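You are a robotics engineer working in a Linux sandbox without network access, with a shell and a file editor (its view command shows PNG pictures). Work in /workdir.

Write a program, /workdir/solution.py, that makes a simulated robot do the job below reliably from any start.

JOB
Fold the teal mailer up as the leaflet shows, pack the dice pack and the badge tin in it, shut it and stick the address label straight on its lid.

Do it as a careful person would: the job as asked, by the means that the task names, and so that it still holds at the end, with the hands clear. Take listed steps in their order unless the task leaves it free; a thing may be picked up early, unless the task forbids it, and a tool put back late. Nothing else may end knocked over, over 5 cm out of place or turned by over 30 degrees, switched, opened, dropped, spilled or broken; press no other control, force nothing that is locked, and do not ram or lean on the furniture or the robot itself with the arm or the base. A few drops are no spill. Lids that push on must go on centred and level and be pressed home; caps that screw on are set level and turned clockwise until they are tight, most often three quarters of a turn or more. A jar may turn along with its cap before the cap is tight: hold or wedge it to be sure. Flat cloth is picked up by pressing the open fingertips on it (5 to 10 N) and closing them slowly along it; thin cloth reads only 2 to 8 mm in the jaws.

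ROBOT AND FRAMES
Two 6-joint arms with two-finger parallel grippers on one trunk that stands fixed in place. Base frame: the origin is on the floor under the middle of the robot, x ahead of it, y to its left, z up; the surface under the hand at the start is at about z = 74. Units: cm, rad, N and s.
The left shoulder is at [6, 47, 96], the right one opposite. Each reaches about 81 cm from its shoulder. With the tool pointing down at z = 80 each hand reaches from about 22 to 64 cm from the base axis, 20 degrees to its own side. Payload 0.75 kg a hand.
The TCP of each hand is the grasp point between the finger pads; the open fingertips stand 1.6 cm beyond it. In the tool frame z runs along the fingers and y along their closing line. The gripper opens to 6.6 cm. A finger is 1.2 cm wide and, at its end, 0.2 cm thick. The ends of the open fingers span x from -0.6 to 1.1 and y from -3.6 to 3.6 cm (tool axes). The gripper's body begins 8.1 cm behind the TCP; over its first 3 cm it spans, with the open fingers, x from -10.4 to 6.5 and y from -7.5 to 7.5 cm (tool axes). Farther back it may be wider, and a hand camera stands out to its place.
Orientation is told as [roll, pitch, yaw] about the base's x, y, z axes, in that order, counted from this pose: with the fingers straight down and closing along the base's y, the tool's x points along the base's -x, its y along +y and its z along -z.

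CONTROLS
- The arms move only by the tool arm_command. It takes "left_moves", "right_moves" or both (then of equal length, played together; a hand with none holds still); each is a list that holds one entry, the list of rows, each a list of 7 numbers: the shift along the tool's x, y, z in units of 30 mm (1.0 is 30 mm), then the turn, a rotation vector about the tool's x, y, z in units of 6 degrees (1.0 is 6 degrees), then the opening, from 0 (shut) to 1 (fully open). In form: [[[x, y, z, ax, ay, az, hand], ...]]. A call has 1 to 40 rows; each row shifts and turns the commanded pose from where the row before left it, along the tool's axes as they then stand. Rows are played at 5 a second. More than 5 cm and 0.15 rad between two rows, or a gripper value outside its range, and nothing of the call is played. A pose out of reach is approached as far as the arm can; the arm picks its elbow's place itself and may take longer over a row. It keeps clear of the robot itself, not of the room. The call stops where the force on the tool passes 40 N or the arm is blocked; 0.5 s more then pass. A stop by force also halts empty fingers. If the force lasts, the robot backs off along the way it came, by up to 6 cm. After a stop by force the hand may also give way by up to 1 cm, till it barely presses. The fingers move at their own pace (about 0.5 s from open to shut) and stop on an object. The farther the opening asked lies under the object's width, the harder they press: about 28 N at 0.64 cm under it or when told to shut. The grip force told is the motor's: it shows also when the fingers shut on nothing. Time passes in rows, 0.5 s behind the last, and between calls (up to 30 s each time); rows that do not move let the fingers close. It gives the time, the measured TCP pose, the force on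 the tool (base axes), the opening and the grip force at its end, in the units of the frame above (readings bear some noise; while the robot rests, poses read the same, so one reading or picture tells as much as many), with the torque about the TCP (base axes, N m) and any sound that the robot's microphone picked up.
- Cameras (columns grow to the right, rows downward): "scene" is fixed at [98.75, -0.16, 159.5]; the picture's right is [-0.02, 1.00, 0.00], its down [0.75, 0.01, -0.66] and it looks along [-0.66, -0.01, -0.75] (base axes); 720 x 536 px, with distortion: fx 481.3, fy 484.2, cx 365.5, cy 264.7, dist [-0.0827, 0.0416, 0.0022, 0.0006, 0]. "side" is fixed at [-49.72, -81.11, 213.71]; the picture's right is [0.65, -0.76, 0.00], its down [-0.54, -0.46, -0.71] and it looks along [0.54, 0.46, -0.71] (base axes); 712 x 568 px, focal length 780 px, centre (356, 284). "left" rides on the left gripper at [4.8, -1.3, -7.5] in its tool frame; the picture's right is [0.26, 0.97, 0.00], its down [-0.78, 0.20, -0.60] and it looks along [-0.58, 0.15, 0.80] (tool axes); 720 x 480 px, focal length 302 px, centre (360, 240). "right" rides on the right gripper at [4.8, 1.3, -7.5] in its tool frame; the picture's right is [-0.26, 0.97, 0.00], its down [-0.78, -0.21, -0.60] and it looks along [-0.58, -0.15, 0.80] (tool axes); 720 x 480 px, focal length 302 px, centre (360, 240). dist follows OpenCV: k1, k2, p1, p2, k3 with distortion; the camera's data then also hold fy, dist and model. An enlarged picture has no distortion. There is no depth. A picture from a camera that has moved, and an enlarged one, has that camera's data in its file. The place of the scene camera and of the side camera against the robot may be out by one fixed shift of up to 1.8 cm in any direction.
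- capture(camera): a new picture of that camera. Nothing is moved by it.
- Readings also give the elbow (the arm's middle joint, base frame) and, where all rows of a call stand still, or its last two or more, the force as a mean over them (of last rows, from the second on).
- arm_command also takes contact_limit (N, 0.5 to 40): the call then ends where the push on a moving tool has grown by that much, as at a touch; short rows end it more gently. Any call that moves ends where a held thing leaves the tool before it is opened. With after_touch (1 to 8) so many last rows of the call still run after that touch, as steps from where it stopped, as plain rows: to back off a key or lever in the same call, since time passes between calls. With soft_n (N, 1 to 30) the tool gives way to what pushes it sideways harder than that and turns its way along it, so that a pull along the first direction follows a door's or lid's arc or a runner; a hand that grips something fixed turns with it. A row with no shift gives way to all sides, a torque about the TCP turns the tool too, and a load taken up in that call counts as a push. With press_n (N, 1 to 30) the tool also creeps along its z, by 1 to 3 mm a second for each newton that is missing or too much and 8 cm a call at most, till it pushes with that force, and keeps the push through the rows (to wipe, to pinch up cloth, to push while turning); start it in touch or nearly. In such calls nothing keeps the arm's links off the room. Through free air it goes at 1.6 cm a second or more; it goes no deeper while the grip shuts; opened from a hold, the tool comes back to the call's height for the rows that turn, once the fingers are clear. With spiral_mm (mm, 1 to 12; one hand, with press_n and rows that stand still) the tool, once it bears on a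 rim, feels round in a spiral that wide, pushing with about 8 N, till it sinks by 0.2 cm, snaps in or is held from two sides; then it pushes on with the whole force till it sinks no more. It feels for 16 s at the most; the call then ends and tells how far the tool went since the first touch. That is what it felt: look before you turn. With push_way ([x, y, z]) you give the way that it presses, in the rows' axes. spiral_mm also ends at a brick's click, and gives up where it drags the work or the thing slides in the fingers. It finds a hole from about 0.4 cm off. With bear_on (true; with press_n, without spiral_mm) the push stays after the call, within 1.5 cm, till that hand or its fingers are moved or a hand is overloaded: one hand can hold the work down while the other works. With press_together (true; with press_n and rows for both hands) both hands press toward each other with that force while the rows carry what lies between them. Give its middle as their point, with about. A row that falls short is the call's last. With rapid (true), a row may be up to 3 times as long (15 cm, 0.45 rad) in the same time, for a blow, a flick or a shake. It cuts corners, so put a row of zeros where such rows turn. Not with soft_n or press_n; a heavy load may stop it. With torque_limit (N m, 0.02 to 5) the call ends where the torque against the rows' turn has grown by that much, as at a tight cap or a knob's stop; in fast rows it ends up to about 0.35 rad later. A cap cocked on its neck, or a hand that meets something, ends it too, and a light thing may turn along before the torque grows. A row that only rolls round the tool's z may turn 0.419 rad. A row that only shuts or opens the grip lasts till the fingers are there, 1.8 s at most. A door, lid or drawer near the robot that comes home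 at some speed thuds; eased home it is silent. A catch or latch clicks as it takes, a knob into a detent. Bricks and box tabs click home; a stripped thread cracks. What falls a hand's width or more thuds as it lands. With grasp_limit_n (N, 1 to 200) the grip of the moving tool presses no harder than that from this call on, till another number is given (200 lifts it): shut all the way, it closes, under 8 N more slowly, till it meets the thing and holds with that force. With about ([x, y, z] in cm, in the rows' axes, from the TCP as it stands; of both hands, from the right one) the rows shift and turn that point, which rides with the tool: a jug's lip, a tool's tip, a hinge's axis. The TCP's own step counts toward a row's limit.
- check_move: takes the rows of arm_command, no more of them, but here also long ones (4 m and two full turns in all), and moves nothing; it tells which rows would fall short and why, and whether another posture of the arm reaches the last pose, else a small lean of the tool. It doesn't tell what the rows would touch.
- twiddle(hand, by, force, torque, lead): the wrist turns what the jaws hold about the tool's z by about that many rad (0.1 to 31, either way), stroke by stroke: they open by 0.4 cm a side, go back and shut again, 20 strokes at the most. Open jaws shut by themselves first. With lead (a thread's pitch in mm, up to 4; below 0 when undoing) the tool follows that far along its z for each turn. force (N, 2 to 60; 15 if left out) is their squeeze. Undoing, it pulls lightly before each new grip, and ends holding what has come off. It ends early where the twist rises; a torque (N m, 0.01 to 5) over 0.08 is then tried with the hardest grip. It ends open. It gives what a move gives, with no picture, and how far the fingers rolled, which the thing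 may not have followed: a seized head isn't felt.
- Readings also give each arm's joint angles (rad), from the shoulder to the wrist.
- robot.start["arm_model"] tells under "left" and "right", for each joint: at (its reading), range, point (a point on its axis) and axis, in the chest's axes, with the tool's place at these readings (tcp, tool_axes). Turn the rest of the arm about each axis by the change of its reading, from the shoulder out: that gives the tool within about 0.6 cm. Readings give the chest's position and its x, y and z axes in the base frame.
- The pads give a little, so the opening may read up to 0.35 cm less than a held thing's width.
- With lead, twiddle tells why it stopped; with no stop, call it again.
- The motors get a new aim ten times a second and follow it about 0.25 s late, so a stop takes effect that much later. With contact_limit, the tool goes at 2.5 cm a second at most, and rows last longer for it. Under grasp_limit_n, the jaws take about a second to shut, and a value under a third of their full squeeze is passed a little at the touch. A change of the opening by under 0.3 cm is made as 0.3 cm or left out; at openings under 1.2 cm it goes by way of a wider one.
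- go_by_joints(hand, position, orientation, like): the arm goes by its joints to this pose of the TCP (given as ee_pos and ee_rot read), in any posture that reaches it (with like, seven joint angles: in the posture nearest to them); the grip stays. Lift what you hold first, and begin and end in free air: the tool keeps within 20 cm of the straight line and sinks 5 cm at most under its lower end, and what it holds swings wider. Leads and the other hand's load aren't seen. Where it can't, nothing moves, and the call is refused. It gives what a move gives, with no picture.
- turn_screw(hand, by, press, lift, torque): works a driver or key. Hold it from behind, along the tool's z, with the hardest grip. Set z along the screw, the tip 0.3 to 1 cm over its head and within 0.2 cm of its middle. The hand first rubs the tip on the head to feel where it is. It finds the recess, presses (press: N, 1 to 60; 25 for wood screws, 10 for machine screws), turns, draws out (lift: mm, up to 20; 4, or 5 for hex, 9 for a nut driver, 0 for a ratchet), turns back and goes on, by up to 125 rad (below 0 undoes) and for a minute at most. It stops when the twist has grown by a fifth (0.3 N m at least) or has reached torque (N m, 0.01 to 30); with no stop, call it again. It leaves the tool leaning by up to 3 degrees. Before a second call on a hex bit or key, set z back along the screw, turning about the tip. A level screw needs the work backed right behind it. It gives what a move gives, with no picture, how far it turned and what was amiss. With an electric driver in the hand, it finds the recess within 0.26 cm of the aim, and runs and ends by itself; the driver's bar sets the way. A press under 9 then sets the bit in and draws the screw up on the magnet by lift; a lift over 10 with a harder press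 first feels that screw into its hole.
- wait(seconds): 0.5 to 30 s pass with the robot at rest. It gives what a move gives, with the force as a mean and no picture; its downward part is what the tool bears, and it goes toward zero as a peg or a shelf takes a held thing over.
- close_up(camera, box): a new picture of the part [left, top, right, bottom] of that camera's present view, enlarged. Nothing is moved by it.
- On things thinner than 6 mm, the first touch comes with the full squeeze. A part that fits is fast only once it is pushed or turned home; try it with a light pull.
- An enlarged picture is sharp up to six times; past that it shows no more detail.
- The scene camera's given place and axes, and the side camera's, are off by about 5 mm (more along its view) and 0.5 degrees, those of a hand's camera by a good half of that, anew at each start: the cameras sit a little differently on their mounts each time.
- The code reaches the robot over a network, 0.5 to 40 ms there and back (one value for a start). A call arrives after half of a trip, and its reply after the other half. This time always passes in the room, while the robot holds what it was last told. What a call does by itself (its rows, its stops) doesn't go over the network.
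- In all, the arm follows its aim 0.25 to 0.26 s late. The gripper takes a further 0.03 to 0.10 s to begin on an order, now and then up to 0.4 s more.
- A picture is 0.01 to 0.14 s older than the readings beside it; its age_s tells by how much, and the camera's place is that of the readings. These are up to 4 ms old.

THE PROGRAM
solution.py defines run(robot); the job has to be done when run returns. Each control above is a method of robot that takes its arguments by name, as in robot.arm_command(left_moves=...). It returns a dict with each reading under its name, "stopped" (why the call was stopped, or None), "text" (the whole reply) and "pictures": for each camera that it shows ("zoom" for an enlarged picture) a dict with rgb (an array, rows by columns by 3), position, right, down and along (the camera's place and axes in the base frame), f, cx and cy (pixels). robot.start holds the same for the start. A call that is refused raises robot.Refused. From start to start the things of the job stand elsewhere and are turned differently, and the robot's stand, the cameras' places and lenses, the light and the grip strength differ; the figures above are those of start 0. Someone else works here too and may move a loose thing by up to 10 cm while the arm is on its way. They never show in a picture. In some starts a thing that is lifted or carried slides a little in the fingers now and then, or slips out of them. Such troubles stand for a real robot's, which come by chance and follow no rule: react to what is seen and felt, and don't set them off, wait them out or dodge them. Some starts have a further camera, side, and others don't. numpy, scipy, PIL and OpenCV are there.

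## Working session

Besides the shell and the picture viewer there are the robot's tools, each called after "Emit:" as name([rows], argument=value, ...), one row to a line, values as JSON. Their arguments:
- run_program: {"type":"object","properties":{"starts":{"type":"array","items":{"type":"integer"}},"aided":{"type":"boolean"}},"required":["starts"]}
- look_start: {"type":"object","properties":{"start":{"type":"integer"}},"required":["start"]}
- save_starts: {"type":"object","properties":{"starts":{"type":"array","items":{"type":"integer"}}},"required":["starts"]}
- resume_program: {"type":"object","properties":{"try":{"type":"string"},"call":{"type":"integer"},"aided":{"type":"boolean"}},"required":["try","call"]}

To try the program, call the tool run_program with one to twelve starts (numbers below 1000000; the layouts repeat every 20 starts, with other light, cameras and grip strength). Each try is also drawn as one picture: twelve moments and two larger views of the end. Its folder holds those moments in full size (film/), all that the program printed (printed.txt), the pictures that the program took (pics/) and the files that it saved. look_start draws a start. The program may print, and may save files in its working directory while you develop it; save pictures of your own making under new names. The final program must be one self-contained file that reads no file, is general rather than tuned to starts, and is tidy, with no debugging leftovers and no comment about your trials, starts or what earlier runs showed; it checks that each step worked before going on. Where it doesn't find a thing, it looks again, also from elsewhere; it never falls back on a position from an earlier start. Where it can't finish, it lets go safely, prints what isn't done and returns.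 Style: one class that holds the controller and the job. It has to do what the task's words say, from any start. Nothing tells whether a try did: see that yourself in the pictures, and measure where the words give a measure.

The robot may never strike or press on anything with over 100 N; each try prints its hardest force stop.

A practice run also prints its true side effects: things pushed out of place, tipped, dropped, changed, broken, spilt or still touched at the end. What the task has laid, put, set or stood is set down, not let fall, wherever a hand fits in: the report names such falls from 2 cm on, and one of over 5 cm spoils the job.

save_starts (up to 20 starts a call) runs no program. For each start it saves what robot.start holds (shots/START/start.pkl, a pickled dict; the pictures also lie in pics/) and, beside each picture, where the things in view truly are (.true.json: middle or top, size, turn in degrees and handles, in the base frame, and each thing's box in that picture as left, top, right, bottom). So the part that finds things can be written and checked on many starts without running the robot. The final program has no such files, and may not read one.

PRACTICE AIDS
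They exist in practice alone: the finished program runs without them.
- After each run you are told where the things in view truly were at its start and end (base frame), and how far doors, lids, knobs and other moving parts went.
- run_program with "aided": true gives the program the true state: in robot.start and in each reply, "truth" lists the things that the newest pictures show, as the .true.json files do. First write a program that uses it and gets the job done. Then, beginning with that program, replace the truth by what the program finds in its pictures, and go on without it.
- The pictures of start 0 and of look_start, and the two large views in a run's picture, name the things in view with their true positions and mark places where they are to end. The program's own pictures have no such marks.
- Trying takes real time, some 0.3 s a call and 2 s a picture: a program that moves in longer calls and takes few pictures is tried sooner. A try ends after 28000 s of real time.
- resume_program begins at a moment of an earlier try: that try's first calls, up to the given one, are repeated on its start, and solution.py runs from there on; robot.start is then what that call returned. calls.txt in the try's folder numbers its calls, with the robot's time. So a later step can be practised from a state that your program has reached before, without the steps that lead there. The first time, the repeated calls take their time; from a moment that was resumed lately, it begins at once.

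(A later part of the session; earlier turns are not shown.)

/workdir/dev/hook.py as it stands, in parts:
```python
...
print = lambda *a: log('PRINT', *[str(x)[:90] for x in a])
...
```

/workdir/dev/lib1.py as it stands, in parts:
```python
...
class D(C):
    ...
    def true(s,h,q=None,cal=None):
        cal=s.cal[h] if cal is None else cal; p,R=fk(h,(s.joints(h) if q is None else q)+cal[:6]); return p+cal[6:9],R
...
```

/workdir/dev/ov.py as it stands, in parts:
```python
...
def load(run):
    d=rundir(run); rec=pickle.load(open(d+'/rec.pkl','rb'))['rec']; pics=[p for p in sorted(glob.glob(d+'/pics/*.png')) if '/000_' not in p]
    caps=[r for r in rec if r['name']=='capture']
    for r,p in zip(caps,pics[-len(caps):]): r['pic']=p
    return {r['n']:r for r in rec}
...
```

Emit:
run_program(starts=[9,10,11,12,13,14,15,16], aided=true)

```text
start 9: the program ran to its end; ended at 1006 s after 363 calls; force stops 0; side effects: none; picture: runs/068_start9/film.png
truly, at the start (base frame, cm): teal mailer middle [26.7, 5.5, 74.1], turned -69.0 degrees; dice pack middle [58.9, 33.6, 74.9], turned 150.0 degrees; teal mailer inside top [27.1, 5.6, 74.3], turned -69.0 degrees; badge tin middle [47.9, 32.9, 74.8], turned -176.0 degrees; address label middle [58.4, -42.9, 81.5], turned -69.0 degrees; teal mailer right outer wall middle [31.2, -6.0, 74.1], turned to -0.0 degrees (shut 90.0, open 0.0); teal mailer right wall top middle [32.3, -9.1, 74.1], turned to 0.0 degrees (shut 90.0, open 0.0); teal mailer right front ear middle [23.2, -8.1, 74.1], turned to -0.0 degrees (shut 90.0, open 0.0); teal mailer left lid wing middle [38.4, 21.1, 74.1], turned to 0.0 degrees (shut 90.0, open 0.0); teal mailer left back ear middle [30.2, 19.0, 74.1],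 turned to 0.0 degrees (shut 90.0, open 0.0); teal mailer right inner wall middle [33.5, -12.1, 74.1], turned to 0.0 degrees (shut 90.0, open 0.0); teal mailer right back ear middle [38.5, -2.1, 74.1], turned to 0.0 degrees (shut 90.0, open 0.0); teal mailer front wall middle [18.9, 2.4, 74.1], turned to 0.0 degrees (shut 90.0, open 0.0); teal mailer left wall top middle [21.0, 20.0, 74.1], turned to 0.0 degrees (shut 90.0, open 0.0); teal mailer left outer wall middle [22.2, 16.9, 74.1], turned to -0.0 degrees (shut 90.0, open 0.0); teal mailer left inner wall middle [19.9, 23.0, 74.1], turned to 0.0 degrees (shut 90.0, open 0.0)
truly, at the end (base frame, cm): teal mailer middle [37.8, 1.6, 74.1], turned -93.0 degrees; dice pack middle [37.1, 5.1, 75.2], turned 178.0 degrees; teal mailer inside top [38.2, 1.6, 74.3], turned -93.0 degrees; badge tin middle [36.9, -1.4, 75.1], turned 143.0 degrees; address label middle [37.7, -0.2, 80.0], turned -91.0 degrees; teal mailer left wall top middle [38.2, 10.6, 80.0], turned to 90.5 degrees (shut 90.0, open 0.0); teal mailer right wall top middle [37.3, -7.4, 80.0], turned to 93.0 degrees (shut 90.0, open 0.0); teal mailer left front ear middle [35.2, 10.8, 77.0], turned to 89.5 degrees (shut 90.0, open 0.0); teal mailer left outer wall middle [38.2, 10.9, 77.1], turned to 89.5 degrees (shut 90.0, open 0.0); teal mailer left inner wall middle [38.2, 10.2, 77.1], turned to 88.8 degrees (shut 90.0, open 0.0); teal mailer left lid wing middle [38.3, 9.4, 77.7], turned to 100.1 degrees (shut 90.0, open 0.0); teal mailer left back ear middle [41.2, 10.4, 76.9], turned to 89.5 degrees (shut 90.0, open 0.0); teal mailer right outer wall middle [37.3, -7.7, 77.1], turned to 89.5 degrees (shut 90.0, open 0.0); teal mailer right front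 ear middle [34.2, -7.2, 77.0], turned to 89.5 degrees (shut 90.0, open 0.0); teal mailer right inner wall middle [37.3, -7.0, 77.1], turned to 86.3 degrees (shut 90.0, open 0.0); teal mailer right lid wing middle [37.4, -6.2, 77.7], turned to 100.3 degrees (shut 90.0, open 0.0)
truly, parts that move: teal mailer right outer wall turns from 90 (shut) to 0 (open) degrees: -0 at the start, -3.9 to 90.4 on the way, 89.5 at the end; teal mailer right wall top turns from 90 (shut) to 0 (open) degrees: 0 at the start, -0.7 to 99 on the way, 93 at the end; teal mailer right front ear turns from 90 (shut) to 0 (open) degrees: -0 at the start, -70.6 to 163 on the way, 89.5 at the end; teal mailer left lid wing turns from 90 (shut) to 0 (open) degrees: 0 at the start, -5.1 to 172 on the way, 100.1 at the end; teal mailer left back ear turns from 90 (shut) to 0 (open) degrees: 0 at the start, -77.8 to 144 on the way, 89.5 at the end; teal mailer right inner wall turns from 90 (shut) to 0 (open) degrees: 0 at the start, 0 to 109.8 on the way, 86.3 at the end; teal mailer right back ear turns from 90 (shut) to 0 (open) degrees: 0 at the start, -77.8 to 153.3 on the way, 89.5 at the end; teal mailer front wall turns from 90 (shut) to 0 (open) degrees: 0 at the start, 0 to 160.5 on the way, 89.4 at the end

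start 10: the program ran to its end; ended at 1058 s after 378 calls; force stops 1, the hardest at 42 N; side effects: none; picture: runs/068_start10/film.png
truly, at the start (base frame, cm): teal mailer middle [29.0, -1.2, 74.1], turned -55.0 degrees; dice pack middle [65.1, 36.8, 74.9], turned -30.0 degrees; teal mailer inside top [29.4, -1.0, 74.3], turned -55.0 degrees; badge tin middle [55.4, 40.8, 74.8], turned 92.0 degrees; address label middle [34.9, -33.3, 81.5], turned -106.0 degrees; teal mailer right outer wall middle [36.1, -11.3, 74.1], turned to -0.0 degrees (shut 90.0, open 0.0); teal mailer right wall top middle [38.0, -14.0, 74.1], turned to 0.0 degrees (shut 90.0, open 0.0); teal mailer right front ear middle [28.8, -15.2, 74.1], turned to -0.0 degrees (shut 90.0, open 0.0); teal mailer right inner wall middle [39.8, -16.6, 74.1], turned to 0.0 degrees (shut 90.0, open 0.0); teal mailer right back ear middle [42.3, -5.8, 74.1], turned to 0.0 degrees (shut 90.0, open 0.0); teal mailer front wall middle [22.2, -5.9, 74.1], turned to 0.0 degrees (shut 90.0, open 0.0); teal mailer back wall middle [35.9, 3.6, 74.1], turned to -0.0 degrees (shut 90.0, open 0.0); teal mailer right lid wing middle [48.6, -0.2, 74.1], turned to 0.0 degrees (shut 90.0, open 0.0); teal mailer lid middle [42.6, 8.3, 74.1], turned to -0.0 degrees (shut 90.0, open 0.0); label feeder middle [39.5, -34.6, 77.7], turned -106.0 degrees; teal mailer left outer wall middle [22.0, 8.9, 74.1], turned to -0.0 degrees (shut 90.0, open 0.0)
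truly, at the end (base frame, cm): teal mailer middle [38.3, 2.2, 74.1], turned -90.0 degrees; dice pack middle [37.4, 5.8, 75.2], turned 0.0 degrees; teal mailer inside top [38.7, 2.2, 74.3], turned -90.0 degrees; badge tin middle [37.5, -0.6, 75.1], turned 133.0 degrees; address label middle [38.3, 0.6, 80.0], turned -86.0 degrees; label feeder middle [39.5, -34.6, 77.7], turned -106.0 degrees; teal mailer left wall top middle [38.3, 11.2, 80.0], turned to 92.5 degrees (shut 90.0, open 0.0); teal mailer left front ear middle [35.2, 11.2, 77.0], turned to 89.5 degrees (shut 90.0, open 0.0); teal mailer left outer wall middle [38.3, 11.6, 77.1], turned to 89.5 degrees (shut 90.0, open 0.0); teal mailer left inner wall middle [38.3, 10.8, 77.1], turned to 86.8 degrees (shut 90.0, open 0.0); teal mailer left lid wing middle [38.4, 10.0, 77.7], turned to 99.8 degrees (shut 90.0, open 0.0); teal mailer right wall top middle [38.2, -6.8, 80.0], turned to 93.2 degrees (shut 90.0, open 0.0); teal mailer left back ear middle [41.3, 11.2, 76.9], turned to 89.5 degrees (shut 90.0, open 0.0); teal mailer right front ear middle [35.2, -6.8, 77.0], turned to 89.5 degrees (shut 90.0, open 0.0); teal mailer right outer wall middle [38.2, -7.1, 77.1], turned to 89.5 degrees (shut 90.0, open 0.0); teal mailer right inner wall middle [38.2, -6.4, 77.1], turned to 86.1 degrees (shut 90.0, open 0.0)
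truly, parts that move: teal mailer right outer wall turns from 90 (shut) to 0 (open) degrees: -0 at the start, -3.2 to 90.4 on the way, 89.5 at the end; teal mailer right wall top turns from 90 (shut) to 0 (open) degrees: 0 at the start, -0.9 to 98.8 on the way, 93.2 at the end; teal mailer right front ear turns from 90 (shut) to 0 (open) degrees: -0 at the start, -55.2 to 161.4 on the way, 89.5 at the end; teal mailer right inner wall turns from 90 (shut) to 0 (open) degrees: 0 at the start, 0 to 110.1 on the way, 86.1 at the end; teal mailer right back ear turns from 90 (shut) to 0 (open) degrees: 0 at the start, -77.3 to 148.4 on the way, 89.5 at the end; teal mailer front wall turns from 90 (shut) to 0 (open) degrees: 0 at the start, 0 to 155.9 on the way, 89.4 at the end; teal mailer back wall turns from 90 (shut) to 0 (open) degrees: -0 at the start, -0.1 to 162.3 on the way, 91 at the end; teal mailer right lid wing turns from 90 (shut) to 0 (open) degrees: 0 at the start, 0 to 172 on the way, 100.1 at the end

start 11: the program ran to its end; ended at 1128 s after 491 calls; force stops 0; side effects: none; picture: runs/068_start11/film.png
truly, at the start (base frame, cm): teal mailer middle [33.8, -10.4, 74.1], turned -67.0 degrees; dice pack middle [42.5, 27.6, 74.9], turned -16.0 degrees; teal mailer inside top [34.1, -10.3, 74.3], turned -67.0 degrees; badge tin middle [57.0, 22.4, 74.8], turned 125.0 degrees; address label middle [33.0, -58.3, 81.5], turned -80.0 degrees; teal mailer left back ear middle [36.8, 3.3, 74.1], turned to 0.0 degrees (shut 90.0, open 0.0); teal mailer left inner wall middle [26.4, 6.9, 74.1], turned to 0.0 degrees (shut 90.0, open 0.0); teal mailer left wall top middle [27.6, 3.9, 74.1], turned to 0.0 degrees (shut 90.0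, open 0.0); teal mailer left outer wall middle [28.9, 0.9, 74.1], turned to -0.0 degrees (shut 90.0, open 0.0); teal mailer left lid wing middle [44.9, 5.6, 74.1], turned to 0.0 degrees (shut 90.0, open 0.0); teal mailer right inner wall middle [41.2, -27.7, 74.1], turned to 0.0 degrees (shut 90.0, open 0.0); teal mailer right wall top middle [39.9, -24.7, 74.1], turned to 0.0 degrees (shut 90.0, open 0.0); teal mailer right outer wall middle [38.6, -21.7, 74.1], turned to -0.0 degrees (shut 90.0, open 0.0); teal mailer right back ear middle [45.8, -17.6, 74.1], turned to 0.0 degrees (shut 90.0, open 0.0); teal mailer right front ear middle [30.7, -24.1, 74.1], turned to -0.0 degrees (shut 90.0, open 0.0); teal mailer left front ear middle [21.7, -3.2, 74.1], turned to -0.0 degrees (shut 90.0, open 0.0)
truly, at the end (base frame, cm): teal mailer middle [37.7, 2.3, 74.1], turned -91.0 degrees; dice pack middle [36.5, 37.6, 75.3], turned 91.0 degrees; teal mailer inside top [38.1, 2.3, 74.3], turned -91.0 degrees; badge tin middle [48.5, 35.2, 76.3], turned -1.0 degrees; address label middle [33.0, -58.3, 81.5], turned -80.0 degrees; teal mailer left lid wing middle [43.1, 12.5, 85.3], turned to 2.3 degrees (shut 90.0, open 0.0); teal mailer right lid wing middle [42.7, -8.2, 85.3], turned to 0.3 degrees (shut 90.0, open 0.0); teal mailer left wall top middle [37.9, 11.3, 80.0], turned to 91.8 degrees (shut 90.0, open 0.0); teal mailer tuck flap middle [42.7, 2.1, 93.1], turned to 0.1 degrees (shut 90.0, open 0.0); teal mailer left front ear middle [34.8, 11.3, 77.0], turned to 89.5 degrees (shut 90.0, open 0.0); teal mailer left outer wall middle [37.9, 11.6, 77.1], turned to 89.5 degrees (shut 90.0, open 0.0); teal mailer right wall top middle [37.5, -6.8, 80.0], turned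 to 93.2 degrees (shut 90.0, open 0.0); teal mailer left inner wall middle [37.9, 10.9, 77.1], turned to 87.5 degrees (shut 90.0, open 0.0); teal mailer left back ear middle [40.9, 11.2, 77.0], turned to 89.5 degrees (shut 90.0, open 0.0); lead plug middle [42.1, 39.1, 74.8], turned -89.0 degrees; motor lead middle [29.5, 42.2, 74.3]
truly, parts that move: teal mailer left back ear turns from 90 (shut) to 0 (open) degrees: 0 at the start, -76.2 to 152.9 on the way, 89.5 at the end; teal mailer left inner wall turns from 90 (shut) to 0 (open) degrees: 0 at the start, 0 to 110.4 on the way, 87.5 at the end; teal mailer left wall top turns from 90 (shut) to 0 (open) degrees: 0 at the start, -0.4 to 93.6 on the way, 91.8 at the end; teal mailer left outer wall turns from 90 (shut) to 0 (open) degrees: -0 at the start, -0 to 90.5 on the way, 89.5 at the end; teal mailer left lid wing turns from 90 (shut) to 0 (open) degrees: 0 at the start, -5 to 39.6 on the way, 2.3 at the end; teal mailer right inner wall turns from 90 (shut) to 0 (open) degrees: 0 at the start, 0 to 109.4 on the way, 86.1 at the end; teal mailer right wall top turns from 90 (shut) to 0 (open) degrees: 0 at the start, -0.7 to 99.1 on the way, 93.2 at the end; teal mailer right outer wall turns from 90 (shut) to 0 (open) degrees: -0 at the start, -2.3 to 90.4 on the way, 89.5 at the end

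start 12: the program ran to its end; ended at 990 s after 352 calls; force stops 0; side effects: none; picture: runs/068_start12/film.png
truly, at the start (base frame, cm): teal mailer middle [25.9, -0.2, 74.1], turned -101.0 degrees; dice pack middle [37.2, 44.0, 74.9], turned 9.0 degrees; teal mailer inside top [26.3, -0.3, 74.3], turned -101.0 degrees; badge tin middle [55.6, 44.3, 74.8], turned 43.0 degrees; address label middle [53.5, -39.3, 81.5], turned -98.0 degrees; teal mailer back wall middle [34.1, -1.8, 74.1], turned to -0.0 degrees (shut 90.0, open 0.0); teal mailer lid middle [42.1, -3.4, 74.1], turned to -0.0 degrees (shut 90.0, open 0.0); teal mailer right back ear middle [31.7, -12.9, 74.1], turned to 0.0 degrees (shut 90.0, open 0.0); teal mailer right lid wing middle [40.1, -13.6, 74.1], turned to 0.0 degrees (shut 90.0, open 0.0); teal mailer right outer wall middle [23.5, -12.2, 74.1], turned to -0.0 degrees (shut 90.0, open 0.0); teal mailer left back ear middle [36.2, 9.3, 74.1], turned to 0.0 degrees (shut 90.0, open 0.0); teal mailer tuck flap middle [49.8, -5.0, 74.1], turned to -0.0 degrees (shut 90.0, open 0.0); teal mailer left lid wing middle [44.2, 6.7, 74.1], turned to 0.0 degrees (shut 90.0, open 0.0); teal mailer right wall top middle [22.8, -15.5, 74.1], turned to 0.0 degrees (shut 90.0, open 0.0); teal mailer front wall middle [17.7, 1.5, 74.1], turned to -0.0 degrees (shut 90.0, open 0.0); teal mailer right inner wall middle [22.2, -18.6, 74.1], turned to 0.0 degrees (shut 90.0, open 0.0)
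truly, at the end (base frame, cm): teal mailer middle [38.1, 2.2, 74.1], turned -92.0 degrees; dice pack middle [37.7, 5.5, 75.2], turned 179.0 degrees; badge tin middle [37.5, -0.9, 75.1], turned 81.0 degrees; address label middle [37.6, 0.2, 80.0], turned -88.0 degrees; teal mailer left wall top middle [38.4, 11.3, 80.0], turned to 91.9 degrees (shut 90.0, open 0.0); teal mailer left front ear middle [35.4, 11.4, 77.0], turned to 89.5 degrees (shut 90.0, open 0.0); teal mailer left outer wall middle [38.4, 11.6, 77.1], turned to 89.5 degrees (shut 90.0, open 0.0); teal mailer right wall top middle [37.8, -6.8, 80.0], turned to 92.7 degrees (shut 90.0, open 0.0); teal mailer left inner wall middle [38.4, 10.9, 77.1], turned to 87.4 degrees (shut 90.0, open 0.0); teal mailer left lid wing middle [38.5, 10.1, 77.7], turned to 100.1 degrees (shut 90.0, open 0.0); teal mailer left back ear middle [41.4, 11.2, 76.9], turned to 89.5 degrees (shut 90.0, open 0.0); teal mailer right front ear middle [34.8, -6.7, 77.0], turned to 89.5 degrees (shut 90.0, open 0.0); teal mailer right outer wall middle [37.8, -7.1, 77.1], turned to 89.5 degrees (shut 90.0, open 0.0); teal mailer right inner wall middle [37.9, -6.4, 77.1], turned to 86.7 degrees (shut 90.0, open 0.0); teal mailer right lid wing middle [38.0, -5.6, 77.7], turned to 100.1 degrees (shut 90.0, open 0.0); teal mailer lid middle [38.2, 2.2, 79.8], turned to 91.5 degrees (shut 90.0, open 0.0)
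truly, parts that move: teal mailer back wall turns from 90 (shut) to 0 (open) degrees: -0 at the start, -0.1 to 161.3 on the way, 91 at the end; teal mailer lid turns from 90 (shut) to 0 (open) degrees: -0 at the start, -3.8 to 91.5 on the way, 91.5 at the end; teal mailer right back ear turns from 90 (shut) to 0 (open) degrees: 0 at the start, -73.8 to 150.3 on the way, 89.5 at the end; teal mailer right lid wing turns from 90 (shut) to 0 (open) degrees: 0 at the start, 0 to 172 on the way, 100.1 at the end; teal mailer right outer wall turns from 90 (shut) to 0 (open) degrees: -0 at the start, -2.8 to 90.4 on the way, 89.5 at the end; teal mailer left back ear turns from 90 (shut) to 0 (open) degrees: 0 at the start, -73.8 to 154.2 on the way, 89.5 at the end; teal mailer tuck flap turns from 90 (shut) to 0 (open) degrees: -0 at the start, -1.8 to 116 on the way, 88 at the end; teal mailer left lid wing turns from 90 (shut) to 0 (open) degrees: 0 at the start, -4.5 to 172 on the way, 100.1 at the end

start 13: the program ran to its end; ended at 1097 s after 390 calls; force stops 1, the hardest at 40 N; side effects: none; picture: runs/068_start13/film.png
truly, at the start (base frame, cm): teal mailer middle [29.9, 2.8, 74.1], turned -116.0 degrees; dice pack middle [37.8, 39.6, 74.9], turned 93.0 degrees; teal mailer inside top [30.2, 2.7, 74.3], turned -116.0 degrees; badge tin middle [64.3, 34.7, 74.8], turned 91.0 degrees; address label middle [43.0, -32.9, 81.5], turned -124.0 degrees; teal mailer left front ear middle [27.5, 16.6, 74.1], turned to -0.0 degrees (shut 90.0, open 0.0); teal mailer left outer wall middle [35.3, 13.9, 74.1], turned to -0.0 degrees (shut 90.0, open 0.0); teal mailer left wall top middle [36.7, 16.8, 74.1], turned to 0.0 degrees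 (shut 90.0, open 0.0); teal mailer left inner wall middle [38.1, 19.7, 74.1], turned to 0.0 degrees (shut 90.0, open 0.0); teal mailer right outer wall middle [24.5, -8.2, 74.1], turned to -0.0 degrees (shut 90.0, open 0.0); teal mailer right back ear middle [32.3, -11.0, 74.1], turned to 0.0 degrees (shut 90.0, open 0.0); teal mailer right wall top middle [23.1, -11.2, 74.1], turned to 0.0 degrees (shut 90.0, open 0.0); teal mailer right inner wall middle [21.6, -14.1, 74.1], turned to 0.0 degrees (shut 90.0, open 0.0); teal mailer front wall middle [22.4, 6.5, 74.1], turned to 0.0 degrees (shut 90.0, open 0.0); teal mailer left back ear middle [42.3, 9.4, 74.1], turned to 0.0 degrees (shut 90.0, open 0.0); teal mailer right front ear middle [17.5, -3.8, 74.1], turned to -0.0 degrees (shut 90.0, open 0.0)
truly, at the end (base frame, cm): teal mailer middle [37.5, 1.4, 74.1], turned -91.0 degrees; dice pack middle [37.1, 4.8, 75.2], turned -2.0 degrees; teal mailer inside top [37.9, 1.4, 74.3], turned -91.0 degrees; badge tin middle [37.0, -1.7, 75.1], turned 127.0 degrees; address label middle [37.6, 0.0, 80.0], turned -91.0 degrees; teal mailer left wall top middle [37.7, 10.5, 80.0], turned to 92.4 degrees (shut 90.0, open 0.0); teal mailer left front ear middle [34.7, 10.5, 77.0], turned to 89.5 degrees (shut 90.0, open 0.0); teal mailer left outer wall middle [37.7, 10.8, 77.1], turned to 89.5 degrees (shut 90.0, open 0.0); teal mailer right wall top middle [37.3, -7.6, 80.0], turned to 93.7 degrees (shut 90.0, open 0.0); teal mailer left inner wall middle [37.7, 10.1, 77.1], turned to 86.9 degrees (shut 90.0, open 0.0); teal mailer left lid wing middle [37.8, 9.3, 77.7], turned to 100.2 degrees (shut 90.0, open 0.0); label feeder middle [47.0, -35.6, 77.7], turned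 -124.0 degrees; teal mailer left back ear middle [40.7, 10.4, 76.9], turned to 89.5 degrees (shut 90.0, open 0.0); teal mailer right front ear middle [34.2, -7.5, 77.0], turned to 89.5 degrees (shut 90.0, open 0.0); teal mailer right outer wall middle [37.3, -7.9, 77.1], turned to 89.6 degrees (shut 90.0, open 0.0); teal mailer right inner wall middle [37.3, -7.2, 77.1], turned to 85.6 degrees (shut 90.0, open 0.0)
truly, parts that move: teal mailer left front ear turns from 90 (shut) to 0 (open) degrees: -0 at the start, -69.8 to 166.7 on the way, 89.5 at the end; teal mailer left outer wall turns from 90 (shut) to 0 (open) degrees: -0 at the start, -0 to 90.6 on the way, 89.5 at the end; teal mailer left wall top turns from 90 (shut) to 0 (open) degrees: 0 at the start, -0.4 to 94.5 on the way, 92.4 at the end; teal mailer left inner wall turns from 90 (shut) to 0 (open) degrees: 0 at the start, 0 to 109.7 on the way, 86.9 at the end; teal mailer right outer wall turns from 90 (shut) to 0 (open) degrees: -0 at the start, -3.4 to 90.4 on the way, 89.6 at the end; teal mailer right back ear turns from 90 (shut) to 0 (open) degrees: 0 at the start, -74.9 to 151.8 on the way, 89.5 at the end; teal mailer right wall top turns from 90 (shut) to 0 (open) degrees: 0 at the start, -0.7 to 99 on the way, 93.7 at the end; teal mailer right inner wall turns from 90 (shut) to 0 (open) degrees: 0 at the start, 0 to 110.2 on the way, 85.6 at the end

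start 14: the program ran to its end; ended at 1010 s after 373 calls; force stops 0; side effects: none; picture: runs/068_start14/film.png
truly, at the start (base frame, cm): teal mailer middle [32.6, 1.7, 74.1], turned -103.0 degrees; dice pack middle [39.8, 39.2, 74.9], turned -36.0 degrees; teal mailer inside top [33.0, 1.7, 74.3], turned -103.0 degrees; badge tin middle [49.3, 39.2, 74.8], turned -11.0 degrees; address label middle [34.6, -36.4, 81.5], turned -88.0 degrees; teal mailer right back ear middle [38.1, -11.1, 74.1], turned to 0.0 degrees (shut 90.0, open 0.0); teal mailer right outer wall middle [29.9, -10.3, 74.1], turned to -0.0 degrees (shut 90.0, open 0.0); teal mailer right wall top middle [29.2, -13.5, 74.1], turned to 0.0 degrees (shut 90.0, open 0.0); teal mailer right inner wall middle [28.5, -16.6, 74.1], turned to 0.0 degrees (shut 90.0, open 0.0); teal mailer back wall middle [40.7, -0.1, 74.1], turned to -0.0 degrees (shut 90.0, open 0.0); teal mailer right front ear middle [22.1, -7.6, 74.1], turned to -0.0 degrees (shut 90.0, open 0.0); teal mailer right lid wing middle [46.5, -12.0, 74.1], turned to 0.0 degrees (shut 90.0, open 0.0); teal mailer left inner wall middle [36.6, 20.1, 74.1], turned to 0.0 degrees (shut 90.0, open 0.0); teal mailer left wall top middle [35.9, 17.0, 74.1], turned to 0.0 degrees (shut 90.0, open 0.0); teal mailer lid middle [48.7, -1.8, 74.1], turned to -0.0 degrees (shut 90.0, open 0.0); teal mailer front wall middle [24.4, 3.5, 74.1], turned to 0.0 degrees (shut 90.0, open 0.0)
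truly, at the end (base frame, cm): teal mailer middle [38.5, 1.8, 74.1], turned -88.0 degrees; dice pack middle [37.9, 5.3, 75.2], turned -178.0 degrees; teal mailer inside top [38.9, 1.8, 74.3], turned -88.0 degrees; badge tin middle [37.9, -1.5, 75.1], turned -66.0 degrees; address label middle [38.5, 0.3, 80.0], turned -88.0 degrees; label feeder middle [39.4, -36.3, 77.7], turned -88.0 degrees; teal mailer left wall top middle [38.2, 10.8, 80.0], turned to 90.7 degrees (shut 90.0, open 0.0); teal mailer left front ear middle [35.1, 10.7, 77.0], turned to 89.5 degrees (shut 90.0, open 0.0); teal mailer left outer wall middle [38.1, 11.1, 77.1], turned to 89.5 degrees (shut 90.0, open 0.0); teal mailer right wall top middle [38.9, -7.2, 80.0], turned to 91.7 degrees (shut 90.0, open 0.0); teal mailer left inner wall middle [38.2, 10.4, 77.1], turned to 88.6 degrees (shut 90.0, open 0.0); teal mailer left lid wing middle [38.3, 9.6, 77.7], turned to 99.9 degrees (shut 90.0, open 0.0); teal mailer left back ear middle [41.1, 10.9, 76.9], turned to 89.5 degrees (shut 90.0, open 0.0); teal mailer right front ear middle [35.9, -7.3, 77.0], turned to 89.5 degrees (shut 90.0, open 0.0); teal mailer right outer wall middle [38.9, -7.5, 77.1], turned to 89.5 degrees (shut 90.0, open 0.0); teal mailer right inner wall middle [38.9, -6.8, 77.1], turned to 87.6 degrees (shut 90.0, open 0.0)
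truly, parts that move: teal mailer right back ear turns from 90 (shut) to 0 (open) degrees: 0 at the start, -75 to 138 on the way, 89.5 at the end; teal mailer right outer wall turns from 90 (shut) to 0 (open) degrees: -0 at the start, -5.6 to 90.2 on the way, 89.5 at the end; teal mailer right wall top turns from 90 (shut) to 0 (open) degrees: 0 at the start, -0.7 to 98.9 on the way, 91.7 at the end; teal mailer right inner wall turns from 90 (shut) to 0 (open) degrees: 0 at the start, 0 to 109.3 on the way, 87.6 at the end; teal mailer back wall turns from 90 (shut) to 0 (open) degrees: -0 at the start, -0.1 to 161.6 on the way, 91 at the end; teal mailer right front ear turns from 90 (shut) to 0 (open) degrees: -0 at the start, -66.5 to 161.3 on the way, 89.5 at the end; teal mailer right lid wing turns from 90 (shut) to 0 (open) degrees: 0 at the start, 0 to 171.7 on the way, 99.1 at the end; teal mailer left inner wall turns from 90 (shut) to 0 (open) degrees: 0 at the start, 0 to 110.1 on the way, 88.6 at the end

start 15: the program ran to its end; ended at 1051 s after 374 calls; force stops 0; side effects: none; picture: runs/068_start15/film.png
truly, at the start (base frame, cm): teal mailer middle [31.8, -5.1, 74.1], turned -112.0 degrees; dice pack middle [36.4, 32.5, 74.9], turned 113.0 degrees; teal mailer inside top [32.1, -5.2, 74.3], turned -112.0 degrees; badge tin middle [55.5, 29.0, 74.8], turned 66.0 degrees; address label middle [41.0, -41.6, 81.5], turned -119.0 degrees; teal mailer left front ear middle [28.5, 8.6, 74.1], turned to -0.0 degrees (shut 90.0, open 0.0); teal mailer left wall top middle [37.7, 9.4, 74.1], turned to 0.0 degrees (shut 90.0, open 0.0); teal mailer left inner wall middle [38.9, 12.3, 74.1], turned to 0.0 degrees (shut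 90.0, open 0.0); teal mailer left outer wall middle [36.4, 6.3, 74.1], turned to -0.0 degrees (shut 90.0, open 0.0); teal mailer right outer wall middle [27.1, -16.5, 74.1], turned to -0.0 degrees (shut 90.0, open 0.0); teal mailer right back ear middle [35.1, -18.7, 74.1], turned to 0.0 degrees (shut 90.0, open 0.0); teal mailer right wall top middle [25.9, -19.5, 74.1], turned to 0.0 degrees (shut 90.0, open 0.0); teal mailer back wall middle [39.5, -8.2, 74.1], turned to -0.0 degrees (shut 90.0, open 0.0); teal mailer right inner wall middle [24.6, -22.5, 74.1], turned to 0.0 degrees (shut 90.0, open 0.0); teal mailer right front ear middle [19.9, -12.5, 74.1], turned to -0.0 degrees (shut 90.0, open 0.0); teal mailer right lid wing middle [43.2, -20.9, 74.1], turned to 0.0 degrees (shut 90.0, open 0.0)
truly, at the end (base frame, cm): teal mailer middle [38.3, 2.0, 74.1], turned -91.0 degrees; dice pack middle [37.9, 5.5, 75.2], turned -1.0 degrees; teal mailer inside top [38.7, 1.9, 74.3], turned -91.0 degrees; badge tin middle [38.5, -1.1, 75.1], turned -42.0 degrees; address label middle [37.9, -0.5, 80.0], turned -88.0 degrees; teal mailer left wall top middle [38.5, 11.0, 80.1], turned to 89.9 degrees (shut 90.0, open 0.0); teal mailer left front ear middle [35.4, 11.0, 77.0], turned to 89.5 degrees (shut 90.0, open 0.0); teal mailer left outer wall middle [38.5, 11.3, 77.1], turned to 89.5 degrees (shut 90.0, open 0.0); teal mailer right wall top middle [38.2, -7.1, 80.0], turned to 92.8 degrees (shut 90.0, open 0.0); teal mailer left inner wall middle [38.5, 10.6, 77.2], turned to 89.4 degrees (shut 90.0, open 0.0); teal mailer left lid wing middle [38.5, 9.8, 77.7], turned to 100.0 degrees (shut 90.0, open 0.0); teal mailer left back ear middle [41.4, 10.9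, 76.9], turned to 89.5 degrees (shut 90.0, open 0.0); teal mailer right front ear middle [35.2, -7.0, 77.0], turned to 89.5 degrees (shut 90.0, open 0.0); teal mailer right outer wall middle [38.2, -7.4, 77.1], turned to 89.5 degrees (shut 90.0, open 0.0); teal mailer right inner wall middle [38.2, -6.7, 77.1], turned to 86.5 degrees (shut 90.0, open 0.0); teal mailer right lid wing middle [38.3, -6.0, 77.7], turned to 97.1 degrees (shut 90.0, open 0.0)
truly, parts that move: teal mailer left front ear turns from 90 (shut) to 0 (open) degrees: -0 at the start, -67.5 to 159.7 on the way, 89.5 at the end; teal mailer left wall top turns from 90 (shut) to 0 (open) degrees: 0 at the start, -0.5 to 91.6 on the way, 89.9 at the end; teal mailer left inner wall turns from 90 (shut) to 0 (open) degrees: 0 at the start, -0.7 to 111.6 on the way, 89.4 at the end; teal mailer left outer wall turns from 90 (shut) to 0 (open) degrees: -0 at the start, -0 to 90.5 on the way, 89.5 at the end; teal mailer right outer wall turns from 90 (shut) to 0 (open) degrees: -0 at the start, -2.4 to 90.3 on the way, 89.5 at the end; teal mailer right back ear turns from 90 (shut) to 0 (open) degrees: 0 at the start, -77 to 152.8 on the way, 89.5 at the end; teal mailer right wall top turns from 90 (shut) to 0 (open) degrees: 0 at the start, -0.8 to 99 on the way, 92.8 at the end; teal mailer back wall turns from 90 (shut) to 0 (open) degrees: -0 at the start, -0.1 to 162.2 on the way, 91 at the end

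start 16: the program ran to its end; ended at 642 s after 235 calls; force stops 0; side effects: none; picture: runs/068_start16/film.png
truly, at the start (base frame, cm): teal mailer middle [33.4, 6.7, 74.1], turned -95.0 degrees; dice pack middle [35.7, 42.9, 74.9], turned -21.0 degrees; teal mailer inside top [33.8, 6.7, 74.3], turned -95.0 degrees; badge tin middle [61.4, 44.1, 74.8], turned -141.0 degrees; address label middle [37.2, -42.1, 81.5], turned -81.0 degrees; teal mailer right wall top middle [32.2, -8.8, 74.1], turned to 0.0 degrees (shut 90.0, open 0.0); teal mailer right outer wall middle [32.4, -5.6, 74.1], turned to -0.0 degrees (shut 90.0, open 0.0); teal mailer right inner wall middle [31.9, -12.0, 74.1], turned to 0.0 degrees (shut 90.0, open 0.0); teal mailer right back ear middle [40.7, -5.3, 74.1], turned to 0.0 degrees (shut 90.0, open 0.0); teal mailer right front ear middle [24.3, -3.9, 74.1], turned to -0.0 degrees (shut 90.0, open 0.0); teal mailer right lid wing middle [49.1, -5.0, 74.1], turned to 0.0 degrees (shut 90.0, open 0.0); teal mailer back wall middle [41.8, 6.0, 74.1], turned to -0.0 degrees (shut 90.0, open 0.0); teal mailer front wall middle [25.2, 7.4, 74.1], turned to 0.0 degrees (shut 90.0, open 0.0); teal mailer lid middle [49.9, 5.3, 74.1], turned to -0.0 degrees (shut 90.0, open 0.0); teal mailer left inner wall middle [35.0, 25.4, 74.1], turned to 0.0 degrees (shut 90.0, open 0.0); teal mailer left wall top middle [34.7, 22.2, 74.1], turned to 0.0 degrees (shut 90.0, open 0.0)
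truly, at the end (base frame, cm): teal mailer middle [41.5, 1.3, 74.1], turned -87.0 degrees; dice pack middle [35.7, 42.9, 74.9], turned -21.0 degrees; teal mailer inside top [41.9, 1.4, 74.3], turned -87.0 degrees; badge tin middle [61.4, 44.1, 74.8], turned -141.0 degrees; address label middle [37.2, -42.1, 81.5], turned -81.0 degrees; teal mailer left lid wing middle [47.0, 12.0, 85.3], turned to 2.3 degrees (shut 90.0, open 0.0); teal mailer left inner wall middle [40.7, 15.4, 78.7], turned to 47.9 degrees (shut 90.0, open 0.0); teal mailer right lid wing middle [48.2, -8.7, 85.3], turned to 0.2 degrees (shut 90.0, open 0.0); teal mailer left wall top middle [40.7, 16.5, 75.8], turned to 55.9 degrees (shut 90.0, open 0.0); teal mailer right front ear middle [35.5, -10.1, 76.9], turned to -27.1 degrees (shut 90.0, open 0.0); teal mailer left front ear middle [37.8, 10.7, 77.0], turned to 75.5 degrees (shut 90.0, open 0.0); label feeder middle [42.0, -41.3, 77.7], turned -81.0 degrees; teal mailer right inner wall middle [42.5, -17.4, 74.3], turned to 0.2 degrees (shut 90.0, open 0.0); teal mailer left outer wall middle [40.8, 13.5, 74.8], turned to 12.5 degrees (shut 90.0, open 0.0); teal mailer right wall top middle [42.3, -14.2, 74.2], turned to 1.0 degrees (shut 90.0, open 0.0); teal mailer tuck flap middle [48.1, 1.7, 93.1], turned to 0.1 degrees (shut 90.0, open 0.0)
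truly, parts that move: teal mailer right wall top turns from 90 (shut) to 0 (open) degrees: 0 at the start, -0.7 to 1.6 on the way, 1 at the end; teal mailer right outer wall turns from 90 (shut) to 0 (open) degrees: -0 at the start, -3.7 to 7.9 on the way, 0.7 at the end; teal mailer right inner wall turns from 90 (shut) to 0 (open) degrees: 0 at the start, 0 to 2.5 on the way, 0.2 at the end; teal mailer right back ear turns from 90 (shut) to 0 (open) degrees: 0 at the start, -74.1 to 0.2 on the way, -35.6 at the end; teal mailer right front ear turns from 90 (shut) to 0 (open) degrees: -0 at the start, -58.9 to 1.3 on the way, -27.1 at the end; teal mailer right lid wing turns from 90 (shut) to 0 (open) degrees: 0 at the start, 0 to 0.3 on the way, 0.2 at the end; teal mailer back wall turns from 90 (shut) to 0 (open) degrees: -0 at the start, -0.1 to 161.4 on the way, 86.2 at the end; teal mailer front wall turns from 90 (shut) to 0 (open) degrees: 0 at the start, 0 to 157.1 on the way, 88.8 at the end
```

```bash
cd /workdir; dev/s 68
```

```text
068_start10 OK 0:1 1:0 2:2 3:3 4:4 5:1 6:3 7:1 8:2 9:4 10:1 11:2 12:2 13:2 14:0 END 378 t 1057.7 ['371 label off [0.2 0.3 0.0] 4.4']
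      [4] 113 STOP row 9 (left hand):  42  scoop<raise_front<fold_front
068_start11 FAIL 0:1 1:2 2:3 3:3 4:3 5:1 6:3 7:1 8:2 9:4 10:1 11:6 END 491 t 1128.3 []
      [1] the badge tin is not to be seen
      [11] Not done: packing folding the wings shutting the lid sticking the label on (the card do
068_start12 OK 0:1 1:0 2:2 3:3 4:3 5:1 6:3 7:1 8:2 9:4 10:1 11:2 12:2 13:2 14:0 END 352 t 990.3 ['345 label off [0.5 -0.3 0.0] 4.1']
068_start13 OK 0:1 1:0 2:2 3:3 4:5 5:1 6:3 7:1 8:2 9:4 10:1 11:2 12:2 13:2 14:0 END 390 t 1097.1 ['383 label off [0.8 0 0.0] 1.1']
      [4] 115 STOP row 12 (right hand):  4 scoop<raise_front<fold_front
068_start14 OK 0:1 1:0 2:2 3:3 4:3 5:1 6:3 7:1 8:2 9:4 10:1 11:2 12:2 13:2 14:0 END 373 t 1009.5 ['366 label off [0.5 0.1 0.0] 1.0']
068_start15 OK 0:1 1:1 2:2 3:3 4:3 5:2 6:3 7:1 8:2 9:4 10:1 11:2 12:2 13:2 14:0 END 374 t 1050.7 ['367 label off [1.1 -0.6 0.0] 2.7']
068_start16 FAIL 0:1 1:0 2:2 3:3 4:3 5:1 6:3 7:4 END 235 t 641.5 []
      [7] Not done: locking the left wall folding the right ears raising the right wall locking t
068_start9 OK 0:1 1:0 2:2 3:3 4:3 5:1 6:3 7:1 8:2 9:4 10:1 11:2 12:2 13:2 14:0 END 363 t 1006.3 ['356 label off [0.7 -0.2 0.0] 2.2']
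```

```bash
cd /workdir; dev/l 068_start11 1 2; dev/l 068_start11 11 | head -40; dev/l 068_start16 3 7
```

```text
/workdir/runs/068_start11
== 1 making room @22 t=40 cpu=10
24   pack met 0.54 [-0.4 0 0.3]
26   pack met 0.92 [-0.4 0.1 0.5]
28   tin met 0.67 [0.1 -0.1 0.0]
30   tin met 0.94 [-0.2 0.2 0.0]
33   pack met 0.93 [-0.3 0.1 0.6]
36   pack met 0.99 [-0.4 0.1 0.3]
43   pack met 0.94 [-0.2 0 -2.0]
46 move_aside [0.0 0.1 0.2] 447 95 4 |
48   tin met 0.94 [-0.3 0.2 0.0]
51   tin met 0.99 [-0.3 0.4 0.0]
59   tin met 0.31 [10.3 3.4 0.0]
61   tin met 0.21 [8.9 2.9 0.0]
63   tin met 0.17 [4.1 17.4 0.0]
65   tin met 0.22 [11.7 6.2 0.0]
67   tin met 0.00 
69   tin met 0.46 [-12.4 56.2 0.0]
71   tin met 0.00 
73   tin met 0.21 [0.6 1.5 0.0]
75   tin met 0.33 [0.2 -1.2 0.0]
PRINT Trying again: the badge tin is not to be seen
86 make_room [0 0.1 0.0] 448 96 3 |
== 2 laying the mailer square @86 t=168 cpu=15
93 drag [-0.1 0.0 -0.1] 510 96 2 |
100 drag [-0.1 0.1 -0.6] 493 96 3 |
113 cal agree 0.90 edges [222 201 124 113 167 168 135 137] box [32.6 2.0 -88.9] gauge [-0.1 0.1 0.1]
116 calibrate [0.0 0.0 0.0] 486 95 1 |
/workdir/runs/068_start11
== 11 packing @297 t=768 cpu=55
299   tin met 0.31 [10.4 3.7 0.0]
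301   tin met 0.19 [9.5 6.2 0.0]
303   tin met 0.17 [4.3 17.6 0.0]
305   tin met 0.22 [12.1 3.0 0.0]
307   tin met 0.00 
309   tin met 0.49 [-12.1 56.4 0.0]
311   tin met 0.00 
313   tin met 0.22 [0.6 1.5 0.0]
315   tin met 0.35 [0.5 -1.3 0.0]
317   tin met 0.29 [10.3 18.7 0.0]
326   tin met 0.00 
330 look_inside [0 -0.2 0.5] 259 94 6 | rbe 90/90
332   tin met 0.30 [10.2 3.5 0.0]
334   tin met 0.20 [8.7 6.2 0.0]
336   tin met 0.17 [4.2 17.5 0.0]
338   tin met 0.21 [12.2 3.3 0.0]
340   tin met 0.00 
342   tin met 0.46 [-12.1 56.4 0.0]
344   tin met 0.00 
346   tin met 0.20 [0.7 -1.6 0.0]
348   tin met 0.33 [0.4 -1.2 0.0]
357   tin met 0.00 
361 look_inside [0.1 -0.2 0.5] 244 89 4 |
363   tin met 0.28 [10.2 3.6 0.0]
365   tin met 0.20 [9.3 6.3 0.0]
367   tin met 0.17 [4.2 17.5 0.0]
369   tin met 0.00 
371   tin met 0.00 
373   tin met 0.47 [-12.1 56.5 0.0]
375   tin met 0.00 
377   tin met 0.20 [0.8 -1.7 0.0]
379   tin met 0.33 [0.5 -1.3 0.0]
388   tin met 0.00 
392 look_inside [0.1 -0.2 0.5] 237 89 3 |
394   tin met 0.29 [10.0 3.5 0.0]
396   tin met 0.20 [9.0 3.0 0.0]
398   tin met 0.16 [4.2 17.6 0.0]
400   tin met 0.21 [12.0 6.3 0.0]
/workdir/runs/068_start16
== 3 folding the back wall @58 t=108 cpu=22
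81 raise_back [0.1 -0.1 -0.3] 354 96 3 | bw 63/63 l 0/2 lbe -2/0 rbe -1/0
92 drag [0.1 0 -0.3] 367 94 2 | bw 59/63 l -1/2 lbe -2/0 rbe -0/0
105 set_back [0.1 0.0 -0.2] 403 95 3 | bw 94/95 l 1/3 lbe -39/-36 rbe -38/-36
== 4 folding the front wall @105 t=241 cpu=29
116 drag [0.1 0.0 0.4] 379 96 2 | bw 87/95
131 raise_front [0 -0.1 0.5] 366 95 3 | fw 18/17 bw 87/87 lfe 19/20
151 set_front [0.1 0 0.1] 521 98 7 | fw 93/92 lfe -20/-27 rfe -28/-28
== 5 folding the left ears @151 t=369 cpu=34
164 fold_ears [0 0.1 0.5] 251 97 5 | bw 80/80 lfe 93/94 lbe 85/85
== 6 raising the left wall @164 t=411 cpu=36
170 pry_side [0.1 -0.1 0.6] 256 97 5 | low 12/12
177 leave [0.0 -0.1 0.4] 265 95 6 | lbe 84/91 low 49/48
185 leave [0.1 -0.1 -0.2] 277 97 6 | lbe 83/85 low 46/48 lwt 45/41
== 7 locking the left wall @185 t=462 cpu=39
196 leave [0.2 -0.1 0.1] 205 98 5 | low 46/49 lwt 43/41 liw 62/64
207 leave [0.0 -0.4 0] 187 78 8 | bw 87/89 lfe 78/78 low 24/17 lwt 31/55 liw 4/47
218 leave [0.1 0 0.0] 211 86 11 | lfe 70/70 low 96/10 lwt 30/56 liw 2/48
229 leave [0.1 -0.2 -0.1] 196 80 12 | lfe 65/65 low 94/7 lwt 30/56 liw 2/48
PRINT Not done: locking the left wall folding the right ears raising the right wall locking t
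END 235 t 641.5
```

View /workdir/runs/068_start11/film.png

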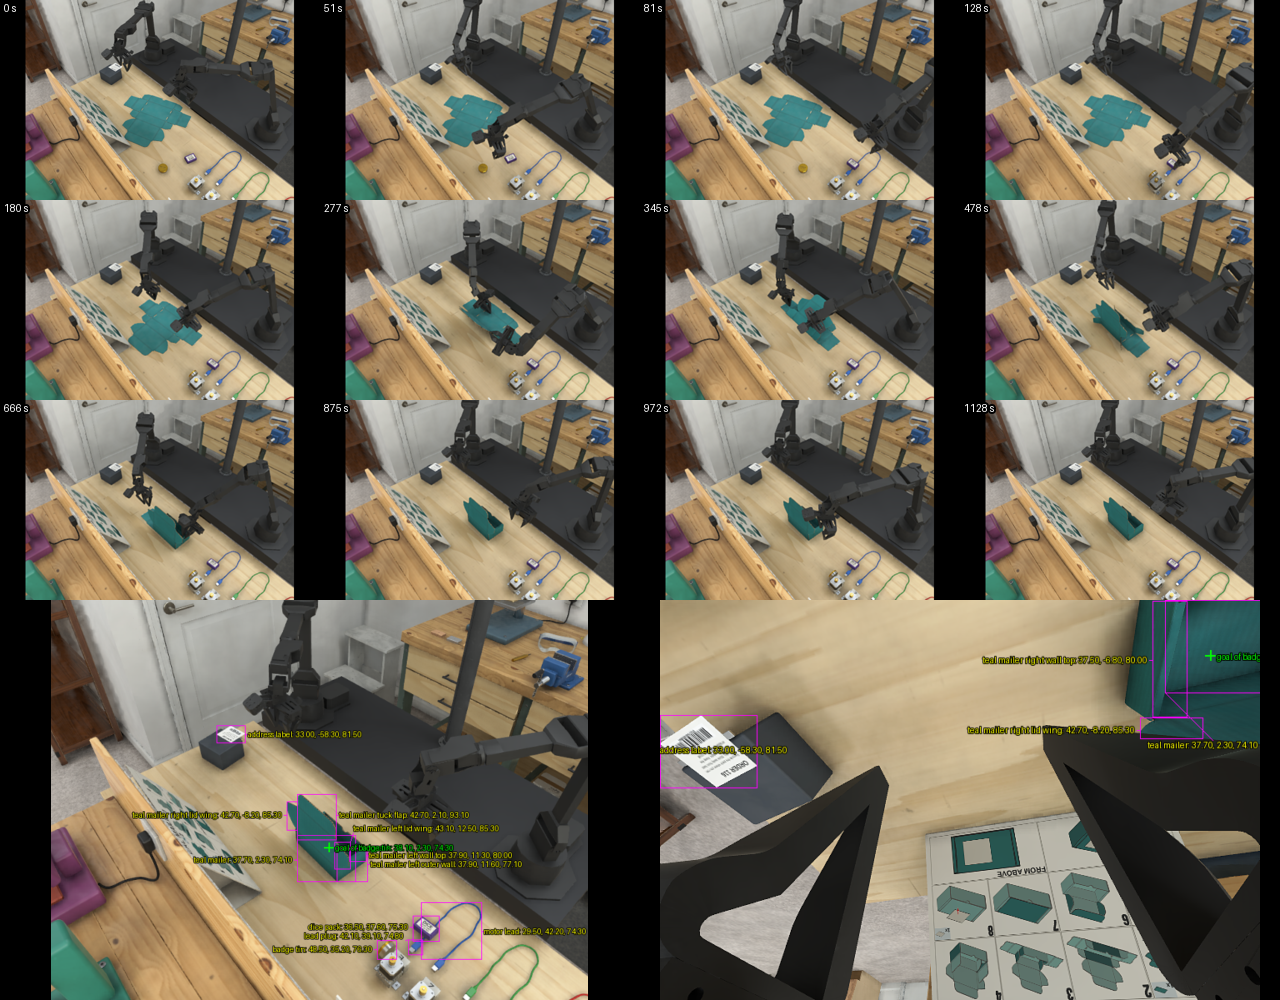

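```bash
cd /workdir; python3 - <<'EOF'
import json,glob,numpy as np
for i in range(20):
    T={t['name']:t for f in glob.glob(f'/workdir/shots/{i}/pics/*.true.json') for j in[json.load(open(f))] for t in (j if isinstance(j,list) else j['things'])}
    print(i,*[f"{n[:14]}({t['centre'][0]:.0f},{t['centre'][1]:.0f})" for n,t in T.items() if not n.startswith('teal mailer ') and 'centre' in t and n not in('label feeder',)])
EOF
python3 - <<'EOF'
import cv2,json,numpy as np,glob
# top-down rectified views of the table from the scene camera
out=[]
for i in range(20):
    f=glob.glob(f'/workdir/shots/{i}/pics/*scene.png')[0]; c=json.load(open(f.replace('.png','.json'))); im=cv2.imread(f)
    if i==0: print(c)
    xs,ys=np.meshgrid(np.linspace(80,10,175),np.linspace(70,-70,350),indexing='ij')
    P=np.stack([xs,ys,np.full_like(xs,74)],-1).reshape(-1,3)-c['position']
    A=np.array([c['right'],c['down'],c['along']]); Q=P@A.T
    K=np.array([[c['f'],0,c['cx']],[0,c.get('fy',c['f']),c['cy']],[0,0,1]])
    p=cv2.projectPoints(Q,np.zeros(3),np.zeros(3),K,np.array(c.get('dist',[0]*5),float))[0].reshape(175,350,2).astype(np.float32)
    r=cv2.remap(im,p[...,0],p[...,1],cv2.INTER_LINEAR); cv2.putText(r,str(i),(5,15),0,.5,(0,0,255),2); out.append(r)
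cv2.imwrite('/workdir/v/a.png',np.vstack([np.hstack(out[k:k+4]) for k in range(0,20,4)]))
EOF
```

```text
0 teal mailer(32,-8) dice pack(35,45) badge tin(58,35) address label(46,-41)
1 teal mailer(33,-4) dice pack(53,37) badge tin(54,28) address label(40,-47)
2 teal mailer(26,2) dice pack(53,45) badge tin(38,33) address label(46,-44)
3 teal mailer(28,1) dice pack(57,46) badge tin(43,44) address label(39,-39)
4 teal mailer(29,-1) dice pack(25,28) badge tin(40,40) address label(56,-47)
5 teal mailer(30,9) dice pack(64,30) badge tin(62,37) address label(57,-33)
6 teal mailer(32,-1) dice pack(42,34) badge tin(57,33) address label(38,-50)
7 teal mailer(31,11) dice pack(63,47) badge tin(39,38) address label(55,-39)
8 teal mailer(32,-7) dice pack(41,38) badge tin(61,35) address label(54,-46) lead plug(41,49)
9 teal mailer(27,6) dice pack(59,34) badge tin(48,33) address label(58,-43)
10 teal mailer(29,-1) dice pack(65,37) badge tin(55,41) address label(35,-33)
11 teal mailer(34,-10) dice pack(42,28) badge tin(57,22) address label(33,-58)
12 teal mailer(26,-0) dice pack(37,44) badge tin(56,44) address label(54,-39)
13 teal mailer(30,3) dice pack(38,40) badge tin(64,35) address label(43,-33)
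14 teal mailer(33,2) dice pack(40,39) badge tin(49,39) address label(35,-36)
15 teal mailer(32,-5) dice pack(36,32) badge tin(56,29) address label(41,-42)
16 teal mailer(33,7) dice pack(36,43) badge tin(61,44) address label(37,-42)
17 teal mailer(28,-2) dice pack(39,37) badge tin(62,32) address label(45,-49)
18 teal mailer(32,-11) dice pack(51,23) badge tin(57,34) address label(45,-55)
19 teal mailer(26,2) dice pack(57,48) badge tin(33,38) address label(34,-36)
{'position': [98.75, -0.16, 159.5], 'right': [-0.0157, 0.9999, 0.0], 'down': [0.7472, 0.0117, -0.6645], 'along': [-0.6645, -0.0104, -0.7472], 'f': 481.3, 'cx': 365.5, 'cy': 264.7, 'fy': 484.2, 'dist': [-0.0827, 0.0416, 0.0022, 0.0006, 0], 'model': 'radial', 'age_s': 0.049}
```

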